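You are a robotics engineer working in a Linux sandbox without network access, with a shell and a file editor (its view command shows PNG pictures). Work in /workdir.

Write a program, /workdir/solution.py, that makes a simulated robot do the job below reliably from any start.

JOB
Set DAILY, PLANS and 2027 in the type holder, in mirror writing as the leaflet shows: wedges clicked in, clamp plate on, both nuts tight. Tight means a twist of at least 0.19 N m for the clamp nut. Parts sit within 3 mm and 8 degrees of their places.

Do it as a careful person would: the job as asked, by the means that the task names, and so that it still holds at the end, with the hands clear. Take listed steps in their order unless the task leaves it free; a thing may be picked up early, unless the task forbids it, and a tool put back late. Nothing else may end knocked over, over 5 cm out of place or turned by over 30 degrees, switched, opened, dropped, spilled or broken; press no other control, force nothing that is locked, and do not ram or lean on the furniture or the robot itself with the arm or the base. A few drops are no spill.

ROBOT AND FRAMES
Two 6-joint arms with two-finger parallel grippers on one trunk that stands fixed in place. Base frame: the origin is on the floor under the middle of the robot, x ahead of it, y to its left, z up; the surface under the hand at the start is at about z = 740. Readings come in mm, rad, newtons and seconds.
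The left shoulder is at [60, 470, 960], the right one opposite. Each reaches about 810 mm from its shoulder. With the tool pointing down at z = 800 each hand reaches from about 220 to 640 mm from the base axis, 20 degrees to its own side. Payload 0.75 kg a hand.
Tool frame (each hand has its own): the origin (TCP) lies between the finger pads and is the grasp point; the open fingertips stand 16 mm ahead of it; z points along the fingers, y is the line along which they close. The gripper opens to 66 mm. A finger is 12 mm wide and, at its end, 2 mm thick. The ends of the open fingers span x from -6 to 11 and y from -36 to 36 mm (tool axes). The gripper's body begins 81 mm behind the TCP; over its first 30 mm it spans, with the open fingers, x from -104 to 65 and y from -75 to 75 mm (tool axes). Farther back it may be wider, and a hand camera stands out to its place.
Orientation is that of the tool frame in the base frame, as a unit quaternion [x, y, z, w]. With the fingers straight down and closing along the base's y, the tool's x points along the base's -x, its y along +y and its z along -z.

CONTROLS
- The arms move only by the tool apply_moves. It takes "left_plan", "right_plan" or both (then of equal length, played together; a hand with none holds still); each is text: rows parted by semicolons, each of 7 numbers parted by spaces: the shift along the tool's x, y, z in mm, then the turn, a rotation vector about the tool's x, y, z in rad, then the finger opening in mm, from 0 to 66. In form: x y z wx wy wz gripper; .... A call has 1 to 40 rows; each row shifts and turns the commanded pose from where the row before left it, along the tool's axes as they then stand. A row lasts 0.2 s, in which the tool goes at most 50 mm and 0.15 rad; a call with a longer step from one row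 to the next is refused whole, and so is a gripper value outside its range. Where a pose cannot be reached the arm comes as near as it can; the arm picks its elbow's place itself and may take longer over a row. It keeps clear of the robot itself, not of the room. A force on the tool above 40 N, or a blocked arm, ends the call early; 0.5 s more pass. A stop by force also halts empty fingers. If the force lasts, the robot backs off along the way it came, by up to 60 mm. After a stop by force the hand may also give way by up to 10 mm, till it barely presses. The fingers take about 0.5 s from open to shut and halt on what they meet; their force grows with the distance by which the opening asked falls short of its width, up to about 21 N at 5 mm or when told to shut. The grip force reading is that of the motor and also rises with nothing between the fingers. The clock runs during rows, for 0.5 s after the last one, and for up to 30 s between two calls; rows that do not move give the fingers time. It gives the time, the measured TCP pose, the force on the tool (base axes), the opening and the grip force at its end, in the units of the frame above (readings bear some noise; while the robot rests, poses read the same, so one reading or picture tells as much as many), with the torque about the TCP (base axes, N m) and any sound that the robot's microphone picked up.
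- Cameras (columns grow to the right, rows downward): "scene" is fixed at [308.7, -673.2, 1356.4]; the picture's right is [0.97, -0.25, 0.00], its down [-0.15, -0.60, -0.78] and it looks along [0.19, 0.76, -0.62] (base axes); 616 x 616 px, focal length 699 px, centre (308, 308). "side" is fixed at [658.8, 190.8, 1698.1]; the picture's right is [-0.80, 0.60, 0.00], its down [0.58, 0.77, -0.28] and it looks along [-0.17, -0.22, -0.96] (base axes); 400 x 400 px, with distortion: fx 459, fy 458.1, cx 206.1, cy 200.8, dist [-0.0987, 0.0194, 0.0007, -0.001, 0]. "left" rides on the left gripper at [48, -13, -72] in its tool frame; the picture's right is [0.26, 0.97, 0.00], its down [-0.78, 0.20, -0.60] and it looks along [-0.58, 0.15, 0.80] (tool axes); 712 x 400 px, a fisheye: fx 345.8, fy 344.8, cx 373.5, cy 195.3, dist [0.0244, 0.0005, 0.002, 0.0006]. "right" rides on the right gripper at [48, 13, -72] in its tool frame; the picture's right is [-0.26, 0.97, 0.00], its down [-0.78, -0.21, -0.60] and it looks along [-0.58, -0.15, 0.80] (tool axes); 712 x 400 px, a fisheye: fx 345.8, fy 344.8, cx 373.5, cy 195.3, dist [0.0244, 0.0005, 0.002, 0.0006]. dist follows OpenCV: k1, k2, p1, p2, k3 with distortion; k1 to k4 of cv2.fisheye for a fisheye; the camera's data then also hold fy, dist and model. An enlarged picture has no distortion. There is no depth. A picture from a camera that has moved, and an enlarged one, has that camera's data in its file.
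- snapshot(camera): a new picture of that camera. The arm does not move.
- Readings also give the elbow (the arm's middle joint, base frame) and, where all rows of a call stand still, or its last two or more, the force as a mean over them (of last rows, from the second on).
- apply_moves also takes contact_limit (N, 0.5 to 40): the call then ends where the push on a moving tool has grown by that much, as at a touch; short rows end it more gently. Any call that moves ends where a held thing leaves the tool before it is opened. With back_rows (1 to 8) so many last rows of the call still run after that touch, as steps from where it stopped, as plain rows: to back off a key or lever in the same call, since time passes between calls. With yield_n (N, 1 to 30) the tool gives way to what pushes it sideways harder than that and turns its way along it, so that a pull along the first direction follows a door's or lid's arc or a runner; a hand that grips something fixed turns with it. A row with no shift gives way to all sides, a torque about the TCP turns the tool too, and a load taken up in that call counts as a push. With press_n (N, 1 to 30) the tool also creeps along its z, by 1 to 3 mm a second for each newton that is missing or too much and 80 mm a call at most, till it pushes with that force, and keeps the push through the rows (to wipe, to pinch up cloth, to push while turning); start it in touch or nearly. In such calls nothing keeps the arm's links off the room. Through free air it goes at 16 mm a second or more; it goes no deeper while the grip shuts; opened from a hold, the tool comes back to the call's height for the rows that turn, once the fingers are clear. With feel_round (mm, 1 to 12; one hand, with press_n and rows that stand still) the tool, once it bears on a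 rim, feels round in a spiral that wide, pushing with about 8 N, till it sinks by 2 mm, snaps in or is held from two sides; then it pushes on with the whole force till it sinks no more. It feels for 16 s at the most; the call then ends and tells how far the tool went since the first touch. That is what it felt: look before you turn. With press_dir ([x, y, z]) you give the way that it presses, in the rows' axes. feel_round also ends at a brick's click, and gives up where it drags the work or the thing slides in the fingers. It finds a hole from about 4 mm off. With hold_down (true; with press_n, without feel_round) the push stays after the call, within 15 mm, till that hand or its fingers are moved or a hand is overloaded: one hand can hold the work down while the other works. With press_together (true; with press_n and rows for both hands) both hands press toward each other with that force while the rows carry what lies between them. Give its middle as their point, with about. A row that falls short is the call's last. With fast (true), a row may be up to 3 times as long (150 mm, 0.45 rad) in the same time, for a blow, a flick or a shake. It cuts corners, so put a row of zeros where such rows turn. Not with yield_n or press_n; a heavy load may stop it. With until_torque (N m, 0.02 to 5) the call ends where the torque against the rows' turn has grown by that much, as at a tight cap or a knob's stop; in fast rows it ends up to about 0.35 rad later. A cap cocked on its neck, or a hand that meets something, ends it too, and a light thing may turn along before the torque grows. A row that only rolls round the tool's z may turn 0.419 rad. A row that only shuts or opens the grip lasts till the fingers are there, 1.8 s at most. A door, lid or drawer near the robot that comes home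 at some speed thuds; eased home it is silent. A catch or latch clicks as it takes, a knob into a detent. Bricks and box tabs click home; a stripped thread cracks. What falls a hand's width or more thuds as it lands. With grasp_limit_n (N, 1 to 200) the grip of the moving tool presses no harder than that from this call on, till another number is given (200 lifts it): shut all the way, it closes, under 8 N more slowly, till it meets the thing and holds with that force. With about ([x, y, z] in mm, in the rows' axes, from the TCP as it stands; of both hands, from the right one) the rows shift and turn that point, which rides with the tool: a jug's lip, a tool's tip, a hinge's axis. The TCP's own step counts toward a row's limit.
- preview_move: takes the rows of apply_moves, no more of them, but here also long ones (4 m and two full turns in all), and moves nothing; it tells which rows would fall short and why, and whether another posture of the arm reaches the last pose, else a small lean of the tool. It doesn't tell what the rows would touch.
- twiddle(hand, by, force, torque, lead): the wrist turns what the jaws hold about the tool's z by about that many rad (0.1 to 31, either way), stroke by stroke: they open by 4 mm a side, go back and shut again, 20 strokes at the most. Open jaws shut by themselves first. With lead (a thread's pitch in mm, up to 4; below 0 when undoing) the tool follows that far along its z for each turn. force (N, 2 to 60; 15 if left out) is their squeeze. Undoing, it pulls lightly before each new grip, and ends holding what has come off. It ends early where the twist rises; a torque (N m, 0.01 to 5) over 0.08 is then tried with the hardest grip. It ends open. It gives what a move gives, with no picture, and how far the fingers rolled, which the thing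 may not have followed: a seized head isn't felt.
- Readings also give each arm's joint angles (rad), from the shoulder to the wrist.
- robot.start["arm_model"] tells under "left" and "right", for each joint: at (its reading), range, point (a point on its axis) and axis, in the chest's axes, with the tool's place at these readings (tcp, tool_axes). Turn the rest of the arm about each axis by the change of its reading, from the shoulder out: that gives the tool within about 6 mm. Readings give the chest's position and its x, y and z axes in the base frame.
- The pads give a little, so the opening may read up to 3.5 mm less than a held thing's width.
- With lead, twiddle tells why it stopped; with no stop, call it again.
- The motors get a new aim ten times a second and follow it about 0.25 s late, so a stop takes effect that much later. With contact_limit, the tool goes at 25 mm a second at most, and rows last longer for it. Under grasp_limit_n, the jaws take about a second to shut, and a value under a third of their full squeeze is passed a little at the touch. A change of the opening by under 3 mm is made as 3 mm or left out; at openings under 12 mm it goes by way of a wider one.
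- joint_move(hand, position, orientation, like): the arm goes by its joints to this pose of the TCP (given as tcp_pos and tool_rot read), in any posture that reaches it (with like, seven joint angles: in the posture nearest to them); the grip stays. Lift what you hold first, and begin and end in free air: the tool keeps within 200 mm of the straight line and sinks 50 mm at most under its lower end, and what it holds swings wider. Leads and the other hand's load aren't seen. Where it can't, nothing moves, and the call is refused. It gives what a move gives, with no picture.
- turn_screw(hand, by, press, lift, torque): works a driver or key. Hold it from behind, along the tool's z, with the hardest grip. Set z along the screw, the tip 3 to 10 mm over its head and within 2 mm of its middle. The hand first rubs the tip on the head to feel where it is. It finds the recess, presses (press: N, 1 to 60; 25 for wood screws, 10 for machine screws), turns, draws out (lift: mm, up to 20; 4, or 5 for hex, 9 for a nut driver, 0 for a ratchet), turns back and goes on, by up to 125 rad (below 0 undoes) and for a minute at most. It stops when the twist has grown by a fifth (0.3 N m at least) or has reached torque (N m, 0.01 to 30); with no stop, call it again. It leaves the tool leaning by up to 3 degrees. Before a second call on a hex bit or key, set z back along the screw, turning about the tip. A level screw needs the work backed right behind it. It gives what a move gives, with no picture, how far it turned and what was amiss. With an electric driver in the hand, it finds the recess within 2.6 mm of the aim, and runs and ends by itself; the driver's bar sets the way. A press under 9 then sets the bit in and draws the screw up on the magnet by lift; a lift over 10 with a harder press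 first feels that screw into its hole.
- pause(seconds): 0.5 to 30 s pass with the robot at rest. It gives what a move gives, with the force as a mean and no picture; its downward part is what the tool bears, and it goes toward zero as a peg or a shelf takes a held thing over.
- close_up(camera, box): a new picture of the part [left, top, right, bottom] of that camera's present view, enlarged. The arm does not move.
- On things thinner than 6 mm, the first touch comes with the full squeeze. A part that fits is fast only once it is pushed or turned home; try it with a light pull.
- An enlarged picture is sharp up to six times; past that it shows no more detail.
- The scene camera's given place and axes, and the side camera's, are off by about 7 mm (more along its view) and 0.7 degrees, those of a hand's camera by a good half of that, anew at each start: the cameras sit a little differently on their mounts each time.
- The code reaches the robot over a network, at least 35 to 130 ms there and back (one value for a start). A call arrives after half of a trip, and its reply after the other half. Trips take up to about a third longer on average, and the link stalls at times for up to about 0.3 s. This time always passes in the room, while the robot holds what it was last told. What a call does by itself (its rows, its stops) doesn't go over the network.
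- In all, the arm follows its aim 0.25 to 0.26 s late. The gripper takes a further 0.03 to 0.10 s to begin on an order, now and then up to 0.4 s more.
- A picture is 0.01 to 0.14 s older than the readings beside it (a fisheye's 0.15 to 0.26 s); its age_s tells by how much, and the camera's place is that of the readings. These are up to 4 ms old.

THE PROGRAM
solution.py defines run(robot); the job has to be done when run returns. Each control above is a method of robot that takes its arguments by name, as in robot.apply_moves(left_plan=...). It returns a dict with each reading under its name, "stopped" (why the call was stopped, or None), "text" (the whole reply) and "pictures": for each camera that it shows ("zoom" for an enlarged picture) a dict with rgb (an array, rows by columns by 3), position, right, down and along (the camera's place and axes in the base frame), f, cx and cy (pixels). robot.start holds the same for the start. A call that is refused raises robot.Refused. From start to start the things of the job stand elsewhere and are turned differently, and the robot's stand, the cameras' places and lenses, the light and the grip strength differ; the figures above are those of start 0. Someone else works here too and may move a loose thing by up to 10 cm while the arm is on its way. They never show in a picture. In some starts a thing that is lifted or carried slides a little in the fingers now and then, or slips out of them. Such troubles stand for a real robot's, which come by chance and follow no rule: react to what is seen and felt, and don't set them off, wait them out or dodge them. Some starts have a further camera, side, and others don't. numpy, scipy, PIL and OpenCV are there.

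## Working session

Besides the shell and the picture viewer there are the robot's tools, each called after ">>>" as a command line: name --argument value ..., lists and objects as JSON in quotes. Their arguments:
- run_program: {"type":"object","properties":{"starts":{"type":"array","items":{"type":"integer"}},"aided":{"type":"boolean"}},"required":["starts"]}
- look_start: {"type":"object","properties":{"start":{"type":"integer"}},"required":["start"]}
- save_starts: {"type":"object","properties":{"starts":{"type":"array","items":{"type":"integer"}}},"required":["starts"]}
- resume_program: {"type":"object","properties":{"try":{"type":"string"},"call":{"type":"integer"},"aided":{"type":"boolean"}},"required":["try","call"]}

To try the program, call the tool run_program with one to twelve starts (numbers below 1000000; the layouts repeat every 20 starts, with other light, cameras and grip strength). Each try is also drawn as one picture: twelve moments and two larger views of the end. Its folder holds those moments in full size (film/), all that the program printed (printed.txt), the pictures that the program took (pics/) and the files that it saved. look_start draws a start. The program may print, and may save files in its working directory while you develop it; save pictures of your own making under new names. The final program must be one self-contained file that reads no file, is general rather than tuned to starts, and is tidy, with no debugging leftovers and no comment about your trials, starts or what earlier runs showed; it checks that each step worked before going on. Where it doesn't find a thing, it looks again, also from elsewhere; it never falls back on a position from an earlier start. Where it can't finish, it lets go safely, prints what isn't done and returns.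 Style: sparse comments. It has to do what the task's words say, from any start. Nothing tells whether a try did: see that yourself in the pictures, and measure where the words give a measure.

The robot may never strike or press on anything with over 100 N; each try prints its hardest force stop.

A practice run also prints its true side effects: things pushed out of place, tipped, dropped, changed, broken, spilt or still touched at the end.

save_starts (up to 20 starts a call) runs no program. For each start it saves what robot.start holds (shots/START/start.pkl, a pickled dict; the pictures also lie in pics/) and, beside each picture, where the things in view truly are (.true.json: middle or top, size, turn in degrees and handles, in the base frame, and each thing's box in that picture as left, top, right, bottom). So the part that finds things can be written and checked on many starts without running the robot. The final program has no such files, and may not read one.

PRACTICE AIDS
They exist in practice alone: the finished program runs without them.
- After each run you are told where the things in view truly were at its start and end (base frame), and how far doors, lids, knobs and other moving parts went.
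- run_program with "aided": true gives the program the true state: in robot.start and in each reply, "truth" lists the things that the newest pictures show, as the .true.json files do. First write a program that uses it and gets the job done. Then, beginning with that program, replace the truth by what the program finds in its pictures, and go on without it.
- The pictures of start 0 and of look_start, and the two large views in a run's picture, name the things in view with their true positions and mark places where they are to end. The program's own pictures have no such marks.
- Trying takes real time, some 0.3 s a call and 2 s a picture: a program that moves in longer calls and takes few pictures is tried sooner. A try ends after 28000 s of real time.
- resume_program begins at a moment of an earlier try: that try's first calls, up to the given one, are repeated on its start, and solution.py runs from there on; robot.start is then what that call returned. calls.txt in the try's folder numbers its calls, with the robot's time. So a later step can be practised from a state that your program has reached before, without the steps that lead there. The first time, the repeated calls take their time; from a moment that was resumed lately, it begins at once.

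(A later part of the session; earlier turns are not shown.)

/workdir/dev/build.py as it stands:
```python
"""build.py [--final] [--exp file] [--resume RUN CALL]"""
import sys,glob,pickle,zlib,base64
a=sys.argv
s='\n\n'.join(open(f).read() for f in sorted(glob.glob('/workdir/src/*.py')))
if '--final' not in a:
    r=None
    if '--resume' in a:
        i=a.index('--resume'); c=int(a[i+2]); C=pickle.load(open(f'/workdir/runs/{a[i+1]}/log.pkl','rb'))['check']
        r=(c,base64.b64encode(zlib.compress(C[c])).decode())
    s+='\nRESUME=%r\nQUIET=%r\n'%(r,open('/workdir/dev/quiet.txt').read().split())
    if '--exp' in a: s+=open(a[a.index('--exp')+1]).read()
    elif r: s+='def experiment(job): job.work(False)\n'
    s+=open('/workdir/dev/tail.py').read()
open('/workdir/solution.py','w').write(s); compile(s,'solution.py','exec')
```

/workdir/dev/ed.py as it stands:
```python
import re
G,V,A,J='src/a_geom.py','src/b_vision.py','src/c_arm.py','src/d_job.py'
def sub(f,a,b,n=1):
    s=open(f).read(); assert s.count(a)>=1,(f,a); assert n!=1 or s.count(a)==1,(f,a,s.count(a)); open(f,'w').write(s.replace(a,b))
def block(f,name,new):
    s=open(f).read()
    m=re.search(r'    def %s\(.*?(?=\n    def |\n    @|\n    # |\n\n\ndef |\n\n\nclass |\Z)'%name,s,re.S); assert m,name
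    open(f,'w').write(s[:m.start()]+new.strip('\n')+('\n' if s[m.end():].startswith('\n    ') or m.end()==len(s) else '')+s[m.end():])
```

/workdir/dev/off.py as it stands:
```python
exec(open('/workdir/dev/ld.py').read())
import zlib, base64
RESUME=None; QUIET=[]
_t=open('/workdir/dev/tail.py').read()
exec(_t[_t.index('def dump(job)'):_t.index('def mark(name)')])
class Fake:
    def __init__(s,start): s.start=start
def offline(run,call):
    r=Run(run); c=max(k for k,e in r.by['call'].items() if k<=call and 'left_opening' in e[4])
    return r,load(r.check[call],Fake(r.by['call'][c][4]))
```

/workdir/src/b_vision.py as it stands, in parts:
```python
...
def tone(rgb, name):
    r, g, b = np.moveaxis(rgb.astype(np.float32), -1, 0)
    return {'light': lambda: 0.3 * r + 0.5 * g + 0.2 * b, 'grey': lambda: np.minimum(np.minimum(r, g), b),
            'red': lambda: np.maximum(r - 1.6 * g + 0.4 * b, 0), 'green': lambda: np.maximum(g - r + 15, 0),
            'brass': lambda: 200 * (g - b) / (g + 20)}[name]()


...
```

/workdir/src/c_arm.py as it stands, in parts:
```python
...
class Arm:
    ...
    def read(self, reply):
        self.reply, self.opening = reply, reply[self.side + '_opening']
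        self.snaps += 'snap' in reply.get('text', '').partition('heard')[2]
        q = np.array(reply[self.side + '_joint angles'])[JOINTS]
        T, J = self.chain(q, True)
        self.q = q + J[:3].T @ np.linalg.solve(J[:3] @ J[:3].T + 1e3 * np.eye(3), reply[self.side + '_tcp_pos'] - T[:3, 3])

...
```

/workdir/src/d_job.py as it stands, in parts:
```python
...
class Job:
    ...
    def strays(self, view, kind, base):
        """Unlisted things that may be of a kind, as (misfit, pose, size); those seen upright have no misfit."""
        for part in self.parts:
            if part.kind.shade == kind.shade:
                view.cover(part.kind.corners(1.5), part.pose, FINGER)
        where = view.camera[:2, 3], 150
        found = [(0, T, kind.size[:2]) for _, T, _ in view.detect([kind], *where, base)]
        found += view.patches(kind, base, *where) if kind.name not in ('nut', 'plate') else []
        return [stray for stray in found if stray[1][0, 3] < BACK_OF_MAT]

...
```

```bash
cd /workdir && cat > /tmp/ed5.py <<'E'
exec(open('dev/ed.py').read())
sub(V,"'brass': lambda: 200 * (g - b) / (g + 20)}","'brass': lambda: 200 * (g - b) / (g + 20) * (0.9 * g < r) * (r < 2.6 * g)}")
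sub(J,"if part.kind.shade == kind.shade:","if part.kind.shade in (kind.shade, 'red'):")
E
python3 /tmp/ed5.py; python3 /tmp/p3.py; python3 dev/build.py --exp dev/e11.py
```

```text
030_start1006 26 ['L'] 8.6s
  2.6 [ -3.0 112.7   0.0] 90 [29.5 20.5]
  2.6 [ -4.7 108.5  16.0] 90 [29.0 24.5]
  2.7 [  1.0 113.6  16.0] 90 [29.5 25.0]
  2.9 [ -6.2 113.2   0.0] 90 [29.5 25.5]
pick left [ -6.2 113.2   0.0] [25.5 29.5 25.0] 0.0
put [  0.0 265.0   0.0] [0.0 0.0 0.0]
x 17.3s
030_start1010 26 ['Y'] 7.8s
  3.6 [  18.0 -111.4   16.0] 23 [29.0 25.1]
  4.0 [  18.4 -111.3   16.0] 23 [28.0 24.9]
  4.8 [  17.8 -111.3   16.0] 23 [29.5 25.5]
  5.7 [  13.4 -111.8    0.0] 23 [30.3 26.7]
pick right [  13.4 -111.8    0.0] [26.7 30.3 25.0] -67.0
put [ 105.0 -325.0    0.0] [  -0.0   -0.0 -180.0]
x 18.3s
```

>>> run_program --starts '[2014,2015,2016,2017,2018,2019,2020,2021,2022,2023,2024,2025]' --aided true

```text
start 2014: the program ran to its end; ended at 1278 s after 711 calls; force stops 0; side effects: none; picture: runs/033_start2014/film.png
truly, at the start (base frame, mm): type holder middle [481.0, -13.0, 769.0], turned -89.0 degrees; letter y block middle [441.0, -222.0, 764.0], turned -89.0 degrees; letter l block middle [430.0, 252.0, 764.0], turned -89.0 degrees; letter i block middle [509.0, -336.0, 764.0], turned -89.0 degrees; letter a block middle [498.0, 138.0, 764.0], turned -89.0 degrees; letter d block middle [444.0, -338.0, 764.0], turned -89.0 degrees; letter s block middle [433.0, 136.0, 764.0], turned -89.0 degrees; letter n block middle [506.0, -220.0, 764.0], turned -89.0 degrees; letter a block middle [495.0, 254.0, 764.0], turned -89.0 degrees; letter l block middle [440.0, -164.0, 764.0], turned -89.0 degrees; letter p block middle [429.0, 310.0, 764.0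], turned -89.0 degrees; figure seven block middle [507.0, -278.0, 764.0], turned -89.0 degrees; figure two block middle [496.0, 196.0, 764.0], turned -89.0 degrees; figure zero block middle [442.0, -280.0, 764.0], turned -89.0 degrees; figure two block middle [431.0, 194.0, 764.0], turned -89.0 degrees; clamp plate middle [597.0, 210.0, 757.0], turned 1.0 degrees
truly, at the end (base frame, mm): type holder middle [481.0, -13.0, 769.0], turned -89.0 degrees; letter y block middle [441.0, -222.0, 764.0], turned -89.0 degrees; letter l block middle [430.0, 252.0, 764.0], turned -89.0 degrees; letter i block middle [509.0, -336.0, 764.0], turned -89.0 degrees; letter a block middle [498.0, 138.0, 764.0], turned -89.0 degrees; letter d block middle [444.0, -338.0, 764.0], turned -89.0 degrees; letter s block middle [433.0, 136.0, 764.0], turned -89.0 degrees; letter n block middle [506.0, -220.0, 764.0], turned -89.0 degrees; letter a block middle [495.0, 254.0, 764.0], turned -89.0 degrees; letter l block middle [440.0, -164.0, 764.0], turned -89.0 degrees; letter p block middle [429.0, 310.0, 764.0], turned -89.0 degrees; figure seven block middle [507.0, -278.0, 764.0], turned -89.0 degrees; figure two block middle [496.0, 196.0, 764.0], turned -89.0 degrees; figure zero block middle [442.0, -280.0, 764.0], turned -89.0 degrees; figure two block middle [431.0, 194.0, 764.0], turned -89.0 degrees; clamp plate middle [519.0, -34.0, 776.0], turned -89.0 degrees
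RECOVERED wedge
Trouble no grip on stray
Trouble no grip on stray
Trouble no grip on stray
LOST plate
Trouble nut not found
Trouble nut not found
Trouble nut not found
LOST nut
RECOVERED nut
Trouble nut is not in the hand as it was taken
RECOVERED nut
Trouble nut is not in the hand as it was taken
RECOVERED nut
Trouble nut is not in the hand as it was taken
LOST nut
calls 711 real 2984 cpu 222

start 2015: the program did not end by itself; ended at 426 s after 227 calls; force stops 0; side effects: none; picture: runs/033_start2015/film.png
truly, at the start (base frame, mm): type holder middle [485.0, 0.0, 769.0], turned -90.0 degrees; letter y block middle [440.0, -208.0, 764.0], turned -90.0 degrees; letter l block middle [440.0, 266.0, 764.0], turned -90.0 degrees; letter i block middle [505.0, -324.0, 764.0], turned -90.0 degrees; letter a block middle [505.0, 150.0, 764.0], turned -90.0 degrees; letter d block middle [440.0, -324.0, 764.0], turned -90.0 degrees; letter s block middle [440.0, 150.0, 764.0], turned -90.0 degrees; letter n block middle [505.0, -208.0, 764.0], turned -90.0 degrees; letter a block middle [505.0, 266.0, 764.0], turned -90.0 degrees; letter l block middle [440.0, -150.0, 764.0], turned -90.0 degrees; letter p block middle [440.0, 324.0, 764.0], turned -90.0 degrees; figure seven block middle [505.0, -266.0, 764.0], turned -90.0 degrees; figure two block middle [505.0, 208.0, 764.0], turned -90.0 degrees; figure zero block middle [440.0, -266.0, 764.0], turned -90.0 degrees; figure two block middle [440.0, 208.0, 764.0], turned -90.0 degrees; clamp plate middle [606.0, 220.0, 757.0], turned 0.0 degrees
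truly, at the end (base frame, mm): type holder middle [485.0, 0.0, 769.0], turned -90.0 degrees; letter y block middle [440.0, -208.0, 764.0], turned -90.0 degrees; letter l block middle [440.0, 266.0, 764.0], turned -90.0 degrees; letter i block middle [505.0, -324.0, 764.0], turned -90.0 degrees; letter a block middle [505.0, 150.0, 764.0], turned -90.0 degrees; letter d block middle [440.0, -324.0, 764.0], turned -90.0 degrees; letter s block middle [485.0, 70.0, 776.0], turned -92.0 degrees; letter n block middle [505.0, -208.0, 764.0], turned -90.0 degrees; letter a block middle [505.0, 266.0, 764.0], turned -90.0 degrees; letter l block middle [440.0, -150.0, 764.0], turned -90.0 degrees; letter p block middle [440.0, 324.0, 764.0], turned -90.0 degrees; figure seven block middle [441.0, 68.0, 776.0], turned -90.0 degrees; figure two block middle [505.0, 208.0, 764.0], turned -90.0 degrees; figure zero block middle [440.0, -266.0, 764.0], turned -90.0 degrees; figure two block middle [440.0, 208.0, 764.0], turned -90.0 degrees; clamp plate middle [606.0, 220.0, 757.0], turned 0.0 degrees
RECOVERED 7
RECOVERED S

start 2016: the program ran to its end; ended at 905 s after 485 calls; force stops 0; side effects: none; picture: runs/033_start2016/film.png
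truly, at the start (base frame, mm): type holder middle [485.0, 0.0, 769.0], turned -90.0 degrees; letter y block middle [440.0, -208.0, 764.0], turned -90.0 degrees; letter l block middle [440.0, 266.0, 764.0], turned -90.0 degrees; letter i block middle [505.0, -324.0, 764.0], turned -90.0 degrees; letter a block middle [505.0, 150.0, 764.0], turned -90.0 degrees; letter d block middle [440.0, -324.0, 764.0], turned -90.0 degrees; letter s block middle [440.0, 150.0, 764.0], turned -90.0 degrees; letter n block middle [505.0, -208.0, 764.0], turned -90.0 degrees; letter a block middle [505.0, 266.0, 764.0], turned -90.0 degrees; letter l block middle [440.0, -150.0, 764.0], turned -90.0 degrees; letter p block middle [440.0, 324.0, 764.0], turned -90.0 degrees; figure seven block middle [505.0, -266.0, 764.0], turned -90.0 degrees; figure two block middle [505.0, 208.0, 764.0], turned -90.0 degrees; figure zero block middle [440.0, -266.0, 764.0], turned -90.0 degrees; figure two block middle [440.0, 208.0, 764.0], turned -90.0 degrees; clamp plate middle [606.0, 220.0, 757.0], turned 0.0 degrees
truly, at the end (base frame, mm): type holder middle [485.0, 1.0, 769.0], turned -90.0 degrees; letter y block middle [440.0, -208.0, 764.0], turned -90.0 degrees; letter l block middle [440.0, 266.0, 764.0], turned -90.0 degrees; letter i block middle [505.0, -324.0, 764.0], turned -90.0 degrees; letter a block middle [505.0, 150.0, 764.0], turned -90.0 degrees; letter d block middle [440.0, -324.0, 764.0], turned -90.0 degrees; letter s block middle [485.0, 70.0, 776.0], turned -90.0 degrees; letter n block middle [505.0, -208.0, 764.0], turned -90.0 degrees; letter a block middle [505.0, 266.0, 764.0], turned -90.0 degrees; letter l block middle [440.0, -150.0, 764.0], turned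 -90.0 degrees; letter p block middle [440.0, 324.0, 764.0], turned -90.0 degrees; figure seven block middle [440.0, 68.0, 776.0], turned -90.0 degrees; figure two block middle [440.0, 42.0, 776.0], turned -90.0 degrees; figure zero block middle [440.0, -266.0, 764.0], turned -90.0 degrees; figure two block middle [447.0, 215.0, 764.0], turned -91.0 degrees; clamp plate middle [606.0, 220.0, 757.0], turned 0.0 degrees
Trouble in drop a pose is out of reach
RECOVERED 7
RECOVERED S
RECOVERED 2
Trouble in drop a pose is out of reach
RECOVERED wedge
calls 485 real 2319 cpu 160

start 2017: the program ran to its end; ended at 1114 s after 596 calls; force stops 2, the hardest at 40 N; side effects: ty wedge2 is still touched; picture: runs/033_start2017/film.png
truly, at the start (base frame, mm): type holder middle [473.0, -9.0, 769.0], turned -91.0 degrees; letter y block middle [426.0, -217.0, 764.0], turned -91.0 degrees; letter l block middle [432.0, 257.0, 764.0], turned -91.0 degrees; letter i block middle [489.0, -334.0, 764.0], turned -91.0 degrees; letter a block middle [495.0, 140.0, 764.0], turned -91.0 degrees; letter d block middle [424.0, -333.0, 764.0], turned -91.0 degrees; letter s block middle [430.0, 141.0, 764.0], turned -91.0 degrees; letter n block middle [491.0, -218.0, 764.0], turned -91.0 degrees; letter a block middle [497.0, 256.0, 764.0], turned -91.0 degrees; letter l block middle [426.0, -159.0, 764.0], turned -91.0 degrees; letter p block middle [432.0, 315.0, 764.0], turned -91.0 degrees; figure seven block middle [490.0, -276.0, 764.0], turned -91.0 degrees; figure two block middle [496.0, 198.0, 764.0], turned -91.0 degrees; figure zero block middle [425.0, -275.0, 764.0], turned -91.0 degrees; figure two block middle [431.0, 199.0, 764.0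], turned -91.0 degrees; clamp plate middle [597.0, 209.0, 757.0], turned -1.0 degrees
truly, at the end (base frame, mm): type holder middle [435.0, -45.0, 772.0], turned -99.0 degrees; letter y block middle [488.0, -4.0, 778.0], turned -98.0 degrees; letter l block middle [432.0, 257.0, 764.0], turned -91.0 degrees; letter i block middle [481.0, -43.0, 779.0], turned -99.0 degrees; letter a block middle [495.0, 141.0, 764.0], turned -91.0 degrees; letter d block middle [425.0, -333.0, 764.0], turned -91.0 degrees; letter s block middle [430.0, 141.0, 764.0], turned -91.0 degrees; letter n block middle [491.0, -217.0, 764.0], turned -91.0 degrees; letter a block middle [497.0, 257.0, 764.0], turned -91.0 degrees; letter l block middle [484.0, -24.0, 779.0], turned -98.0 degrees; letter p block middle [432.0, 315.0, 764.0], turned -91.0 degrees; figure seven block middle [490.0, -275.0, 764.0], turned -91.0 degrees; figure two block middle [496.0, 199.0, 764.0], turned -91.0 degrees; figure zero block middle [425.0, -275.0, 764.0], turned -91.0 degrees; figure two block middle [431.0, 199.0, 764.0], turned -91.0 degrees; clamp plate middle [597.0, 209.0, 757.0], turned -1.0 degrees
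Trouble in drop a pose is out of reach
RECOVERED Y
Trouble Y is not where it was
RECOVERED Y
RECOVERED L
RECOVERED I
Trouble no grip on stray
Trouble stopped in row 9 (right hand): the force on the tool passed its limit at 40 N (the readings are from after the stop); the commanded pose is now the measured one
Trouble no grip on stray
LOST wedge
ut of reach')
<run_path>.Interrupted: stopped in row 10 (right hand): the force on the tool passed its limit at 40 N (the readings are from after the stop); the commanded pose is now the measured one

calls 596 real 2691 cpu 195

start 2018: the program ran to its end; ended at 1300 s after 681 calls; force stops 0; side effects: none; picture: runs/033_start2018/film.png
truly, at the start (base frame, mm): type holder middle [477.0, -13.0, 769.0], turned -92.0 degrees; letter y block middle [426.0, -219.0, 764.0], turned -92.0 degrees; letter l block middle [441.0, 255.0, 764.0], turned -92.0 degrees; letter i block middle [487.0, -337.0, 764.0], turned -92.0 degrees; letter a block middle [502.0, 137.0, 764.0], turned -92.0 degrees; letter d block middle [422.0, -335.0, 764.0], turned -92.0 degrees; letter s block middle [437.0, 139.0, 764.0], turned -92.0 degrees; letter n block middle [491.0, -221.0, 764.0], turned -92.0 degrees; letter a block middle [506.0, 253.0, 764.0], turned -92.0 degrees; letter l block middle [427.0, -161.0, 764.0], turned -92.0 degrees; letter p block middle [443.0, 313.0, 764.0], turned -92.0 degrees; figure seven block middle [489.0, -279.0, 764.0], turned -92.0 degrees; figure two block middle [504.0, 195.0, 764.0], turned -92.0 degrees; figure zero block middle [424.0, -277.0, 764.0], turned -92.0 degrees; figure two block middle [439.0, 197.0, 764.0], turned -92.0 degrees; clamp plate middle [606.0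, 203.0, 757.0], turned -2.0 degrees
truly, at the end (base frame, mm): type holder middle [477.0, -13.0, 769.0], turned -92.0 degrees; letter y block middle [426.0, -219.0, 764.0], turned -92.0 degrees; letter l block middle [441.0, 255.0, 764.0], turned -92.0 degrees; letter i block middle [487.0, -337.0, 764.0], turned -92.0 degrees; letter a block middle [502.0, 137.0, 764.0], turned -92.0 degrees; letter d block middle [422.0, -335.0, 764.0], turned -92.0 degrees; letter s block middle [437.0, 139.0, 764.0], turned -92.0 degrees; letter n block middle [491.0, -221.0, 764.0], turned -92.0 degrees; letter a block middle [506.0, 253.0, 764.0], turned -92.0 degrees; letter l block middle [428.0, -161.0, 764.0], turned -92.0 degrees; letter p block middle [443.0, 313.0, 764.0], turned -92.0 degrees; figure seven block middle [489.0, -279.0, 764.0], turned -92.0 degrees; figure two block middle [504.0, 195.0, 764.0], turned -92.0 degrees; figure zero block middle [424.0, -277.0, 764.0], turned -92.0 degrees; figure two block middle [439.0, 197.0, 764.0], turned -92.0 degrees; clamp plate middle [551.0, 97.0, 772.0], turned -36.0 degrees
RECOVERED wedge
Trouble plate not found
Trouble plate not found
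Trouble plate not found
LOST plate
Trouble in drop nut is not where it was
RECOVERED nut
Trouble nut is not in the hand as it was taken
RECOVERED nut
Trouble nut is not in the hand as it was taken
RECOVERED nut
Trouble nut is not in the hand as it was taken
LOST nut
RECOVERED nut
Trouble nut is not in the hand as it was taken
RECOVERED nut
Trouble nut is not in the hand as it was taken
RECOVERED nut
Trouble nut is not in the hand as it was taken
LOST nut
calls 681 real 2949 cpu 211

start 2019: the program ran to its end; ended at 615 s after 322 calls; force stops 0; side effects: none; picture: runs/033_start2019/film.png
truly, at the start (base frame, mm): type holder middle [473.0, -2.0, 769.0], turned -90.0 degrees; letter y block middle [429.0, -211.0, 764.0], turned -90.0 degrees; letter l block middle [427.0, 263.0, 764.0], turned -90.0 degrees; letter i block middle [494.0, -326.0, 764.0], turned -90.0 degrees; letter a block middle [492.0, 148.0, 764.0], turned -90.0 degrees; letter d block middle [429.0, -327.0, 764.0], turned -90.0 degrees; letter s block middle [427.0, 147.0, 764.0], turned -90.0 degrees; letter n block middle [494.0, -210.0, 764.0], turned -90.0 degrees; letter a block middle [492.0, 264.0, 764.0], turned -90.0 degrees; letter l block middle [428.0, -153.0, 764.0], turned -90.0 degrees; letter p block middle [426.0, 321.0, 764.0], turned -90.0 degrees; figure seven block middle [494.0, -268.0, 764.0], turned -90.0 degrees; figure two block middle [492.0, 206.0, 764.0], turned -90.0 degrees; figure zero block middle [429.0, -269.0, 764.0], turned -90.0 degrees; figure two block middle [427.0, 205.0, 764.0], turned -90.0 degrees; clamp plate middle [593.0, 218.0, 757.0], turned 0.0 degrees
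truly, at the end (base frame, mm): type holder middle [471.0, -4.0, 769.0], turned -91.0 degrees; letter y block middle [429.0, -211.0, 764.0], turned -90.0 degrees; letter l block middle [427.0, 263.0, 764.0], turned -90.0 degrees; letter i block middle [494.0, -326.0, 764.0], turned -90.0 degrees; letter a block middle [492.0, 148.0, 764.0], turned -90.0 degrees; letter d block middle [429.0, -327.0, 764.0], turned -90.0 degrees; letter s block middle [427.0, 147.0, 764.0], turned -90.0 degrees; letter n block middle [494.0, -210.0, 764.0], turned -90.0 degrees; letter a block middle [492.0, 264.0, 764.0], turned -90.0 degrees; letter l block middle [428.0, -153.0, 764.0], turned -90.0 degrees; letter p block middle [426.0, 321.0, 764.0], turned -90.0 degrees; figure seven block middle [494.0, -268.0, 764.0], turned -90.0 degrees; figure two block middle [492.0, 206.0, 764.0], turned -90.0 degrees; figure zero block middle [429.0, -269.0, 764.0], turned -90.0 degrees; figure two block middle [427.0, 205.0, 764.0], turned -90.0 degrees; clamp plate middle [471.0, -61.0, 785.0], turned -91.0 degrees
Trouble in drop a pose is out of reach
RECOVERED wedge
Trouble in drop plate is not where it was
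RECOVERED plate
RECOVERED nut
RECOVERED nut
calls 322 real 1792 cpu 117

start 2020: the program ran to its end; ended at 1140 s after 626 calls; force stops 0; side effects: none; picture: runs/033_start2020/film.png
truly, at the start (base frame, mm): type holder middle [485.0, 0.0, 769.0], turned -90.0 degrees; letter y block middle [440.0, -208.0, 764.0], turned -90.0 degrees; letter l block middle [440.0, 266.0, 764.0], turned -90.0 degrees; letter i block middle [505.0, -324.0, 764.0], turned -90.0 degrees; letter a block middle [505.0, 150.0, 764.0], turned -90.0 degrees; letter d block middle [440.0, -324.0, 764.0], turned -90.0 degrees; letter s block middle [440.0, 150.0, 764.0], turned -90.0 degrees; letter n block middle [505.0, -208.0, 764.0], turned -90.0 degrees; letter a block middle [505.0, 266.0, 764.0], turned -90.0 degrees; letter l block middle [440.0, -150.0, 764.0], turned -90.0 degrees; letter p block middle [440.0, 324.0, 764.0], turned -90.0 degrees; figure seven block middle [505.0, -266.0, 764.0], turned -90.0 degrees; figure two block middle [505.0, 208.0, 764.0], turned -90.0 degrees; figure zero block middle [440.0, -266.0, 764.0], turned -90.0 degrees; figure two block middle [440.0, 208.0, 764.0], turned -90.0 degrees; clamp plate middle [606.0, 220.0, 757.0], turned 0.0 degrees
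truly, at the end (base frame, mm): type holder middle [485.0, 0.0, 769.0], turned -90.0 degrees; letter y block middle [440.0, -208.0, 764.0], turned -90.0 degrees; letter l block middle [440.0, 266.0, 764.0], turned -90.0 degrees; letter i block middle [505.0, -324.0, 764.0], turned -90.0 degrees; letter a block middle [505.0, 150.0, 764.0], turned -90.0 degrees; letter d block middle [440.0, -324.0, 764.0], turned -90.0 degrees; letter s block middle [440.0, 150.0, 764.0], turned -90.0 degrees; letter n block middle [505.0, -208.0, 764.0], turned -90.0 degrees; letter a block middle [505.0, 266.0, 764.0], turned -90.0 degrees; letter l block middle [440.0, -150.0, 764.0], turned -90.0 degrees; letter p block middle [440.0, 324.0, 764.0], turned -90.0 degrees; figure seven block middle [505.0, -266.0, 764.0], turned -90.0 degrees; figure two block middle [505.0, 208.0, 764.0], turned -90.0 degrees; figure zero block middle [440.0, -266.0, 764.0], turned -90.0 degrees; figure two block middle [440.0, 208.0, 764.0], turned -90.0 degrees; clamp plate middle [529.0, -19.0, 776.0], turned -89.0 degrees
Trouble in drop a pose is out of reach
RECOVERED wedge
Trouble no grip on stray
Trouble no grip on stray
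Trouble no grip on stray
LOST plate
RECOVERED nut
Trouble nut is not in the hand as it was taken
RECOVERED nut
Trouble nut is not in the hand as it was taken
RECOVERED nut
Trouble nut is not in the hand as it was taken
LOST nut
RECOVERED nut
Trouble nut is not in the hand as it was taken
RECOVERED nut
Trouble nut is not in the hand as it was taken
RECOVERED nut
Trouble nut is not in the hand as it was taken
LOST nut
calls 626 real 2714 cpu 180

start 2021: the program did not end by itself; ended at 282 s after 152 calls; force stops 0; side effects: none; picture: runs/033_start2021/film.png
truly, at the start (base frame, mm): type holder middle [485.0, 0.0, 769.0], turned -90.0 degrees; letter y block middle [440.0, -208.0, 764.0], turned -90.0 degrees; letter l block middle [440.0, 266.0, 764.0], turned -90.0 degrees; letter i block middle [505.0, -324.0, 764.0], turned -90.0 degrees; letter a block middle [505.0, 150.0, 764.0], turned -90.0 degrees; letter d block middle [440.0, -324.0, 764.0], turned -90.0 degrees; letter s block middle [440.0, 150.0, 764.0], turned -90.0 degrees; letter n block middle [505.0, -208.0, 764.0], turned -90.0 degrees; letter a block middle [505.0, 266.0, 764.0], turned -90.0 degrees; letter l block middle [440.0, -150.0, 764.0], turned -90.0 degrees; letter p block middle [440.0, 324.0, 764.0], turned -90.0 degrees; figure seven block middle [505.0, -266.0, 764.0], turned -90.0 degrees; figure two block middle [505.0, 208.0, 764.0], turned -90.0 degrees; figure zero block middle [440.0, -266.0, 764.0], turned -90.0 degrees; figure two block middle [440.0, 208.0, 764.0], turned -90.0 degrees; clamp plate middle [606.0, 220.0, 757.0], turned 0.0 degrees
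truly, at the end (base frame, mm): type holder middle [485.0, 0.0, 769.0], turned -90.0 degrees; letter y block middle [440.0, -208.0, 764.0], turned -90.0 degrees; letter l block middle [440.0, 266.0, 764.0], turned -90.0 degrees; letter i block middle [505.0, -324.0, 764.0], turned -90.0 degrees; letter a block middle [505.0, 150.0, 764.0], turned -90.0 degrees; letter d block middle [440.0, -324.0, 764.0], turned -90.0 degrees; letter s block middle [440.0, 150.0, 764.0], turned -90.0 degrees; letter n block middle [505.0, -208.0, 764.0], turned -90.0 degrees; letter a block middle [505.0, 266.0, 764.0], turned -90.0 degrees; letter l block middle [440.0, -150.0, 764.0], turned -90.0 degrees; letter p block middle [440.0, 324.0, 764.0], turned -90.0 degrees; figure seven block middle [571.0, 327.0, 764.0], turned -1.0 degrees; figure two block middle [505.0, 208.0, 764.0], turned -90.0 degrees; figure zero block middle [440.0, -266.0, 764.0], turned -90.0 degrees; figure two block middle [440.0, 208.0, 764.0], turned -90.0 degrees; clamp plate middle [606.0, 220.0, 757.0], turned 0.0 degrees

start 2022: the program ran to its end; ended at 759 s after 392 calls; force stops 0; side effects: none; picture: runs/033_start2022/film.png
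truly, at the start (base frame, mm): type holder middle [477.0, 6.0, 769.0], turned -91.0 degrees; letter y block middle [428.0, -201.0, 764.0], turned -91.0 degrees; letter l block middle [437.0, 273.0, 764.0], turned -91.0 degrees; letter i block middle [491.0, -319.0, 764.0], turned -91.0 degrees; letter a block middle [500.0, 155.0, 764.0], turned -91.0 degrees; letter d block middle [426.0, -317.0, 764.0], turned -91.0 degrees; letter s block middle [435.0, 157.0, 764.0], turned -91.0 degrees; letter n block middle [493.0, -203.0, 764.0], turned -91.0 degrees; letter a block middle [502.0, 271.0, 764.0], turned -91.0 degrees; letter l block middle [429.0, -143.0, 764.0], turned -91.0 degrees; letter p block middle [438.0, 331.0, 764.0], turned -91.0 degrees; figure seven block middle [492.0, -261.0, 764.0], turned -91.0 degrees; figure two block middle [501.0, 213.0, 764.0], turned -91.0 degrees; figure zero block middle [427.0, -259.0, 764.0], turned -91.0 degrees; figure two block middle [436.0, 215.0, 764.0], turned -91.0 degrees; clamp plate middle [602.0, 223.0, 757.0], turned -1.0 degrees
truly, at the end (base frame, mm): type holder middle [477.0, 6.0, 769.0], turned -91.0 degrees; letter y block middle [428.0, -201.0, 764.0], turned -91.0 degrees; letter l block middle [437.0, 273.0, 764.0], turned -91.0 degrees; letter i block middle [491.0, -318.0, 764.0], turned -91.0 degrees; letter a block middle [500.0, 155.0, 764.0], turned -91.0 degrees; letter d block middle [426.0, -317.0, 764.0], turned -91.0 degrees; letter s block middle [478.0, 76.0, 776.0], turned -92.0 degrees; letter n block middle [493.0, -203.0, 764.0], turned -91.0 degrees; letter a block middle [502.0, 271.0, 764.0], turned -91.0 degrees; letter l block middle [429.0, -143.0, 764.0],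 turned -91.0 degrees; letter p block middle [439.0, 331.0, 764.0], turned -91.0 degrees; figure seven block middle [434.0, 74.0, 776.0], turned -91.0 degrees; figure two block middle [433.0, 49.0, 776.0], turned -91.0 degrees; figure zero block middle [427.0, -259.0, 764.0], turned -91.0 degrees; figure two block middle [436.0, 215.0, 764.0], turned -91.0 degrees; clamp plate middle [602.0, 223.0, 757.0], turned -1.0 degrees
RECOVERED 7
RECOVERED S
RECOVERED 2
RECOVERED wedge
calls 392 real 2069 cpu 133

start 2023: the program did not end by itself; ended at 288 s after 154 calls; force stops 0; side effects: none; picture: runs/033_start2023/film.png
truly, at the start (base frame, mm): type holder middle [485.0, 0.0, 769.0], turned -90.0 degrees; letter y block middle [440.0, -208.0, 764.0], turned -90.0 degrees; letter l block middle [440.0, 266.0, 764.0], turned -90.0 degrees; letter i block middle [505.0, -324.0, 764.0], turned -90.0 degrees; letter a block middle [505.0, 150.0, 764.0], turned -90.0 degrees; letter d block middle [440.0, -324.0, 764.0], turned -90.0 degrees; letter s block middle [440.0, 150.0, 764.0], turned -90.0 degrees; letter n block middle [505.0, -208.0, 764.0], turned -90.0 degrees; letter a block middle [505.0, 266.0, 764.0], turned -90.0 degrees; letter l block middle [440.0, -150.0, 764.0], turned -90.0 degrees; letter p block middle [440.0, 324.0, 764.0], turned -90.0 degrees; figure seven block middle [505.0, -266.0, 764.0], turned -90.0 degrees; figure two block middle [505.0, 208.0, 764.0], turned -90.0 degrees; figure zero block middle [440.0, -266.0, 764.0], turned -90.0 degrees; figure two block middle [440.0, 208.0, 764.0], turned -90.0 degrees; clamp plate middle [606.0, 220.0, 757.0], turned 0.0 degrees
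truly, at the end (base frame, mm): type holder middle [485.0, 0.0, 769.0], turned -90.0 degrees; letter y block middle [437.0, -209.0, 764.0], turned -87.0 degrees; letter l block middle [440.0, 266.0, 764.0], turned -90.0 degrees; letter i block middle [505.0, -324.0, 764.0], turned -90.0 degrees; letter a block middle [505.0, 150.0, 764.0], turned -90.0 degrees; letter d block middle [440.0, -324.0, 764.0], turned -90.0 degrees; letter s block middle [440.0, 150.0, 764.0], turned -90.0 degrees; letter n block middle [506.0, -210.0, 764.0], turned -86.0 degrees; letter a block middle [505.0, 266.0, 764.0], turned -90.0 degrees; letter l block middle [440.0, -150.0, 764.0], turned -90.0 degrees; letter p block middle [440.0, 324.0, 764.0], turned -90.0 degrees; figure seven block middle [502.0, -265.0, 764.0], turned -178.0 degrees; figure two block middle [505.0, 208.0, 764.0], turned -90.0 degrees; figure zero block middle [440.0, -266.0, 764.0], turned -90.0 degrees; figure two block middle [440.0, 208.0, 764.0], turned -90.0 degrees; clamp plate middle [606.0, 220.0, 757.0], turned 0.0 degrees
RECOVERED 7

start 2024: the program ran to its end; ended at 1133 s after 603 calls; force stops 0; side effects: none; picture: runs/033_start2024/film.png
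truly, at the start (base frame, mm): type holder middle [485.0, 0.0, 769.0], turned -90.0 degrees; letter y block middle [440.0, -208.0, 764.0], turned -90.0 degrees; letter l block middle [440.0, 266.0, 764.0], turned -90.0 degrees; letter i block middle [505.0, -324.0, 764.0], turned -90.0 degrees; letter a block middle [505.0, 150.0, 764.0], turned -90.0 degrees; letter d block middle [440.0, -324.0, 764.0], turned -90.0 degrees; letter s block middle [440.0, 150.0, 764.0], turned -90.0 degrees; letter n block middle [505.0, -208.0, 764.0], turned -90.0 degrees; letter a block middle [505.0, 266.0, 764.0], turned -90.0 degrees; letter l block middle [440.0, -150.0, 764.0], turned -90.0 degrees; letter p block middle [440.0, 324.0, 764.0], turned -90.0 degrees; figure seven block middle [505.0, -266.0, 764.0], turned -90.0 degrees; figure two block middle [505.0, 208.0, 764.0], turned -90.0 degrees; figure zero block middle [440.0, -266.0, 764.0], turned -90.0 degrees; figure two block middle [440.0, 208.0, 764.0], turned -90.0 degrees; clamp plate middle [606.0, 220.0, 757.0], turned 0.0 degrees
truly, at the end (base frame, mm): type holder middle [485.0, 0.0, 769.0], turned -90.0 degrees; letter y block middle [440.0, -208.0, 764.0], turned -90.0 degrees; letter l block middle [440.0, 266.0, 764.0], turned -90.0 degrees; letter i block middle [505.0, -324.0, 764.0], turned -90.0 degrees; letter a block middle [505.0, 150.0, 764.0], turned -90.0 degrees; letter d block middle [440.0, -324.0, 764.0], turned -90.0 degrees; letter s block middle [440.0, 150.0, 764.0], turned -90.0 degrees; letter n block middle [505.0, -208.0, 764.0], turned -90.0 degrees; letter a block middle [505.0, 266.0, 764.0], turned -90.0 degrees; letter l block middle [440.0, -150.0, 764.0],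 turned -90.0 degrees; letter p block middle [440.0, 324.0, 764.0], turned -90.0 degrees; figure seven block middle [505.0, -266.0, 764.0], turned -90.0 degrees; figure two block middle [505.0, 208.0, 764.0], turned -90.0 degrees; figure zero block middle [440.0, -266.0, 764.0], turned -90.0 degrees; figure two block middle [440.0, 208.0, 764.0], turned -90.0 degrees; clamp plate middle [546.0, 13.0, 776.0], turned -58.0 degrees
Trouble in drop a pose is out of reach
RECOVERED wedge
Trouble no grip on stray
Trouble no grip on stray
Trouble no grip on stray
LOST plate
RECOVERED nut
Trouble nut is not in the hand as it was taken
RECOVERED nut
Trouble nut is not in the hand as it was taken
RECOVERED nut
Trouble nut is not in the hand as it was taken
LOST nut
RECOVERED nut
Trouble nut is not in the hand as it was taken
RECOVERED nut
Trouble nut is not in the hand as it was taken
RECOVERED nut
Trouble nut is not in the hand as it was taken
LOST nut
calls 603 real 2690 cpu 181

start 2025: the program ran to its end; ended at 883 s after 483 calls; force stops 0; side effects: none; picture: runs/033_start2025/film.png
truly, at the start (base frame, mm): type holder middle [485.0, 0.0, 769.0], turned -90.0 degrees; letter y block middle [440.0, -208.0, 764.0], turned -90.0 degrees; letter l block middle [440.0, 266.0, 764.0], turned -90.0 degrees; letter i block middle [505.0, -324.0, 764.0], turned -90.0 degrees; letter a block middle [505.0, 150.0, 764.0], turned -90.0 degrees; letter d block middle [440.0, -324.0, 764.0], turned -90.0 degrees; letter s block middle [440.0, 150.0, 764.0], turned -90.0 degrees; letter n block middle [505.0, -208.0, 764.0], turned -90.0 degrees; letter a block middle [505.0, 266.0, 764.0], turned -90.0 degrees; letter l block middle [440.0,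 -150.0, 764.0], turned -90.0 degrees; letter p block middle [440.0, 324.0, 764.0], turned -90.0 degrees; figure seven block middle [505.0, -266.0, 764.0], turned -90.0 degrees; figure two block middle [505.0, 208.0, 764.0], turned -90.0 degrees; figure zero block middle [440.0, -266.0, 764.0], turned -90.0 degrees; figure two block middle [440.0, 208.0, 764.0], turned -90.0 degrees; clamp plate middle [606.0, 220.0, 757.0], turned 0.0 degrees
truly, at the end (base frame, mm): type holder middle [485.0, 0.0, 769.0], turned -90.0 degrees; letter y block middle [440.0, -208.0, 764.0], turned -90.0 degrees; letter l block middle [440.0, 266.0, 764.0], turned -90.0 degrees; letter i block middle [505.0, -324.0, 764.0], turned -90.0 degrees; letter a block middle [505.0, 150.0, 764.0], turned -90.0 degrees; letter d block middle [440.0, -324.0, 764.0], turned -90.0 degrees; letter s block middle [485.0, 69.0, 776.0], turned -90.0 degrees; letter n block middle [505.0, -208.0, 764.0], turned -90.0 degrees; letter a block middle [505.0, 266.0, 764.0], turned -90.0 degrees; letter l block middle [440.0, -150.0, 764.0], turned -90.0 degrees; letter p block middle [440.0, 324.0, 764.0], turned -90.0 degrees; figure seven block middle [441.0, 68.0, 776.0], turned -90.0 degrees; figure two block middle [440.0, 43.0, 776.0], turned -91.0 degrees; figure zero block middle [440.0, -266.0, 764.0], turned -90.0 degrees; figure two block middle [443.0, 213.0, 764.0], turned -90.0 degrees; clamp plate middle [606.0, 220.0, 757.0], turned 0.0 degrees
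Trouble in drop a pose is out of reach
RECOVERED 7
RECOVERED S
RECOVERED 2
RECOVERED wedge
calls 483 real 2315 cpu 151
```

```bash
cd /workdir; for s in 2015 2021 2023; do ls runs/033_start$s; tail -4 runs/033_start$s/calls.txt | cut -c1-200; tail -5 runs/033_start$s/printed.txt; ls -l --time-style=full-iso runs/033_start$s/pics | tail -2; done; free -g; nproc
```

```text
calls.txt
film
film.png
pics
printed.txt
solution.py
224 420.2 s apply_moves
225 422.3 s apply_moves
226 426.3 s apply_moves
227 426.4 s snapshot
RECOVERED 7
RECOVERED S
-rw-r--r-- 1 agent agent    270 1970-01-01 00:00:00.000000000 +0000 265_left.json
-rw-r--r-- 1 agent agent 397119 1970-01-01 00:00:00.000000000 +0000 265_left.png
calls.txt
film
film.png
pics
printed.txt
solution.py
149 275.1 s apply_moves
150 276.2 s apply_moves
151 280.7 s apply_moves
152 282.0 s apply_moves
-rw-r--r-- 1 agent agent    197 1970-01-01 00:00:00.000000000 +0000 174_zoom.json
-rw-r--r-- 1 agent agent 663416 1970-01-01 00:00:00.000000000 +0000 174_zoom.png
calls.txt
film
film.png
pics
printed.txt
solution.py
151 274.1 s close_up
152 283.5 s apply_moves
153 288.1 s apply_moves
154 288.2 s snapshot
RECOVERED 7
-rw-r--r-- 1 agent agent    273 1970-01-01 00:00:00.000000000 +0000 186_right.json
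-rw-r--r-- 1 agent agent 400084 1970-01-01 00:00:00.000000000 +0000 186_right.png
               total        used        free      shared  buff/cache   available
Mem:               3           0           3           0           0           3
Swap:              0           0           0
2
```

```bash
cd /workdir && grep -n -E "DROP|PRINT|== (rescue|stand_up|inspect|relocate|pick|put_down|feel)|grip " runs/033_start2017/log.txt | sed -E 's/ +/ /g' | cut -c1-130 | tail -42
```

```text
426: 264 grip r 34 34.20 0.00 [45.2 15.7 33.0]
428: 265 == pick right I
435: 271 grip r 0 24.30 32.20 [ 14.3 -322.6 18.0]
437: 273 grip r 32.30 32.30 0.10 [ 17.6 -278.4 76.1]
438: 274 DROP I right [ 17.8 -278.4 76.2]
560: 348 == rescue I
561: 348 == stand_up I
562: 348 == inspect right I
568: 352 == pick right stray
570: 353 == feel right stray
577: 360 grip r 0 24.30 31.70 [ 17.5 -352.4 6.9]
578: 360 == put_down right
586: 365 grip r 36.30 36.30 0.00 [ 16.4 -346.3 14.1]
588: 366 == inspect right I
593: 368 PRINT RECOVERED I
595: 368 == pick right I
603: 375 grip r 0 24.30 32.00 [ 15.5 -353.0 18.0]
630: 394 grip r 34 34.20 0.10 [45.4 11.7 33.0]
632: 395 == pick right wedge
639: 401 grip r 0 23.80 32.30 [ 83.8 -267.0 8.4]
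641: 403 grip r 31.80 31.80 0.10 [-21.4 -71.9 75.4]
642: 404 DROP wedge right [-21.3 -71.8 75.5]
763: 478 == rescue wedge
770: 478 == stand_up wedge
771: 478 == inspect right wedge
777: 482 == relocate stray [<<run_path>.Arm object at 0x7ff030de6270>] ()
778: 482 == pick right stray
780: 484 == feel right stray
789: 493 grip r 0 37.80 31.80 [-20.5 -72.7 23.2]
790: 493 PRINT Trouble no grip on stray
796: 498 PRINT Trouble stopped in row 9 (right hand): the force on the tool passed its limit at 40 N (the readings are from after 
798: 500 grip r 31.00 30.90 0.00 [-42.0 -87.2 43.5]
920: 578 == rescue wedge
928: 578 == stand_up wedge
929: 578 == inspect right wedge
935: 582 == relocate stray [<<run_path>.Arm object at 0x7ff030de6270>] ()
936: 582 == pick right stray
938: 584 == feel right stray
946: 592 grip r 0 38.20 32.30 [-22.9 -74.9 21.1]
947: 592 PRINT Trouble no grip on stray
948: 592 PRINT LOST wedge
976: 596 PRINT ut of reach')
```

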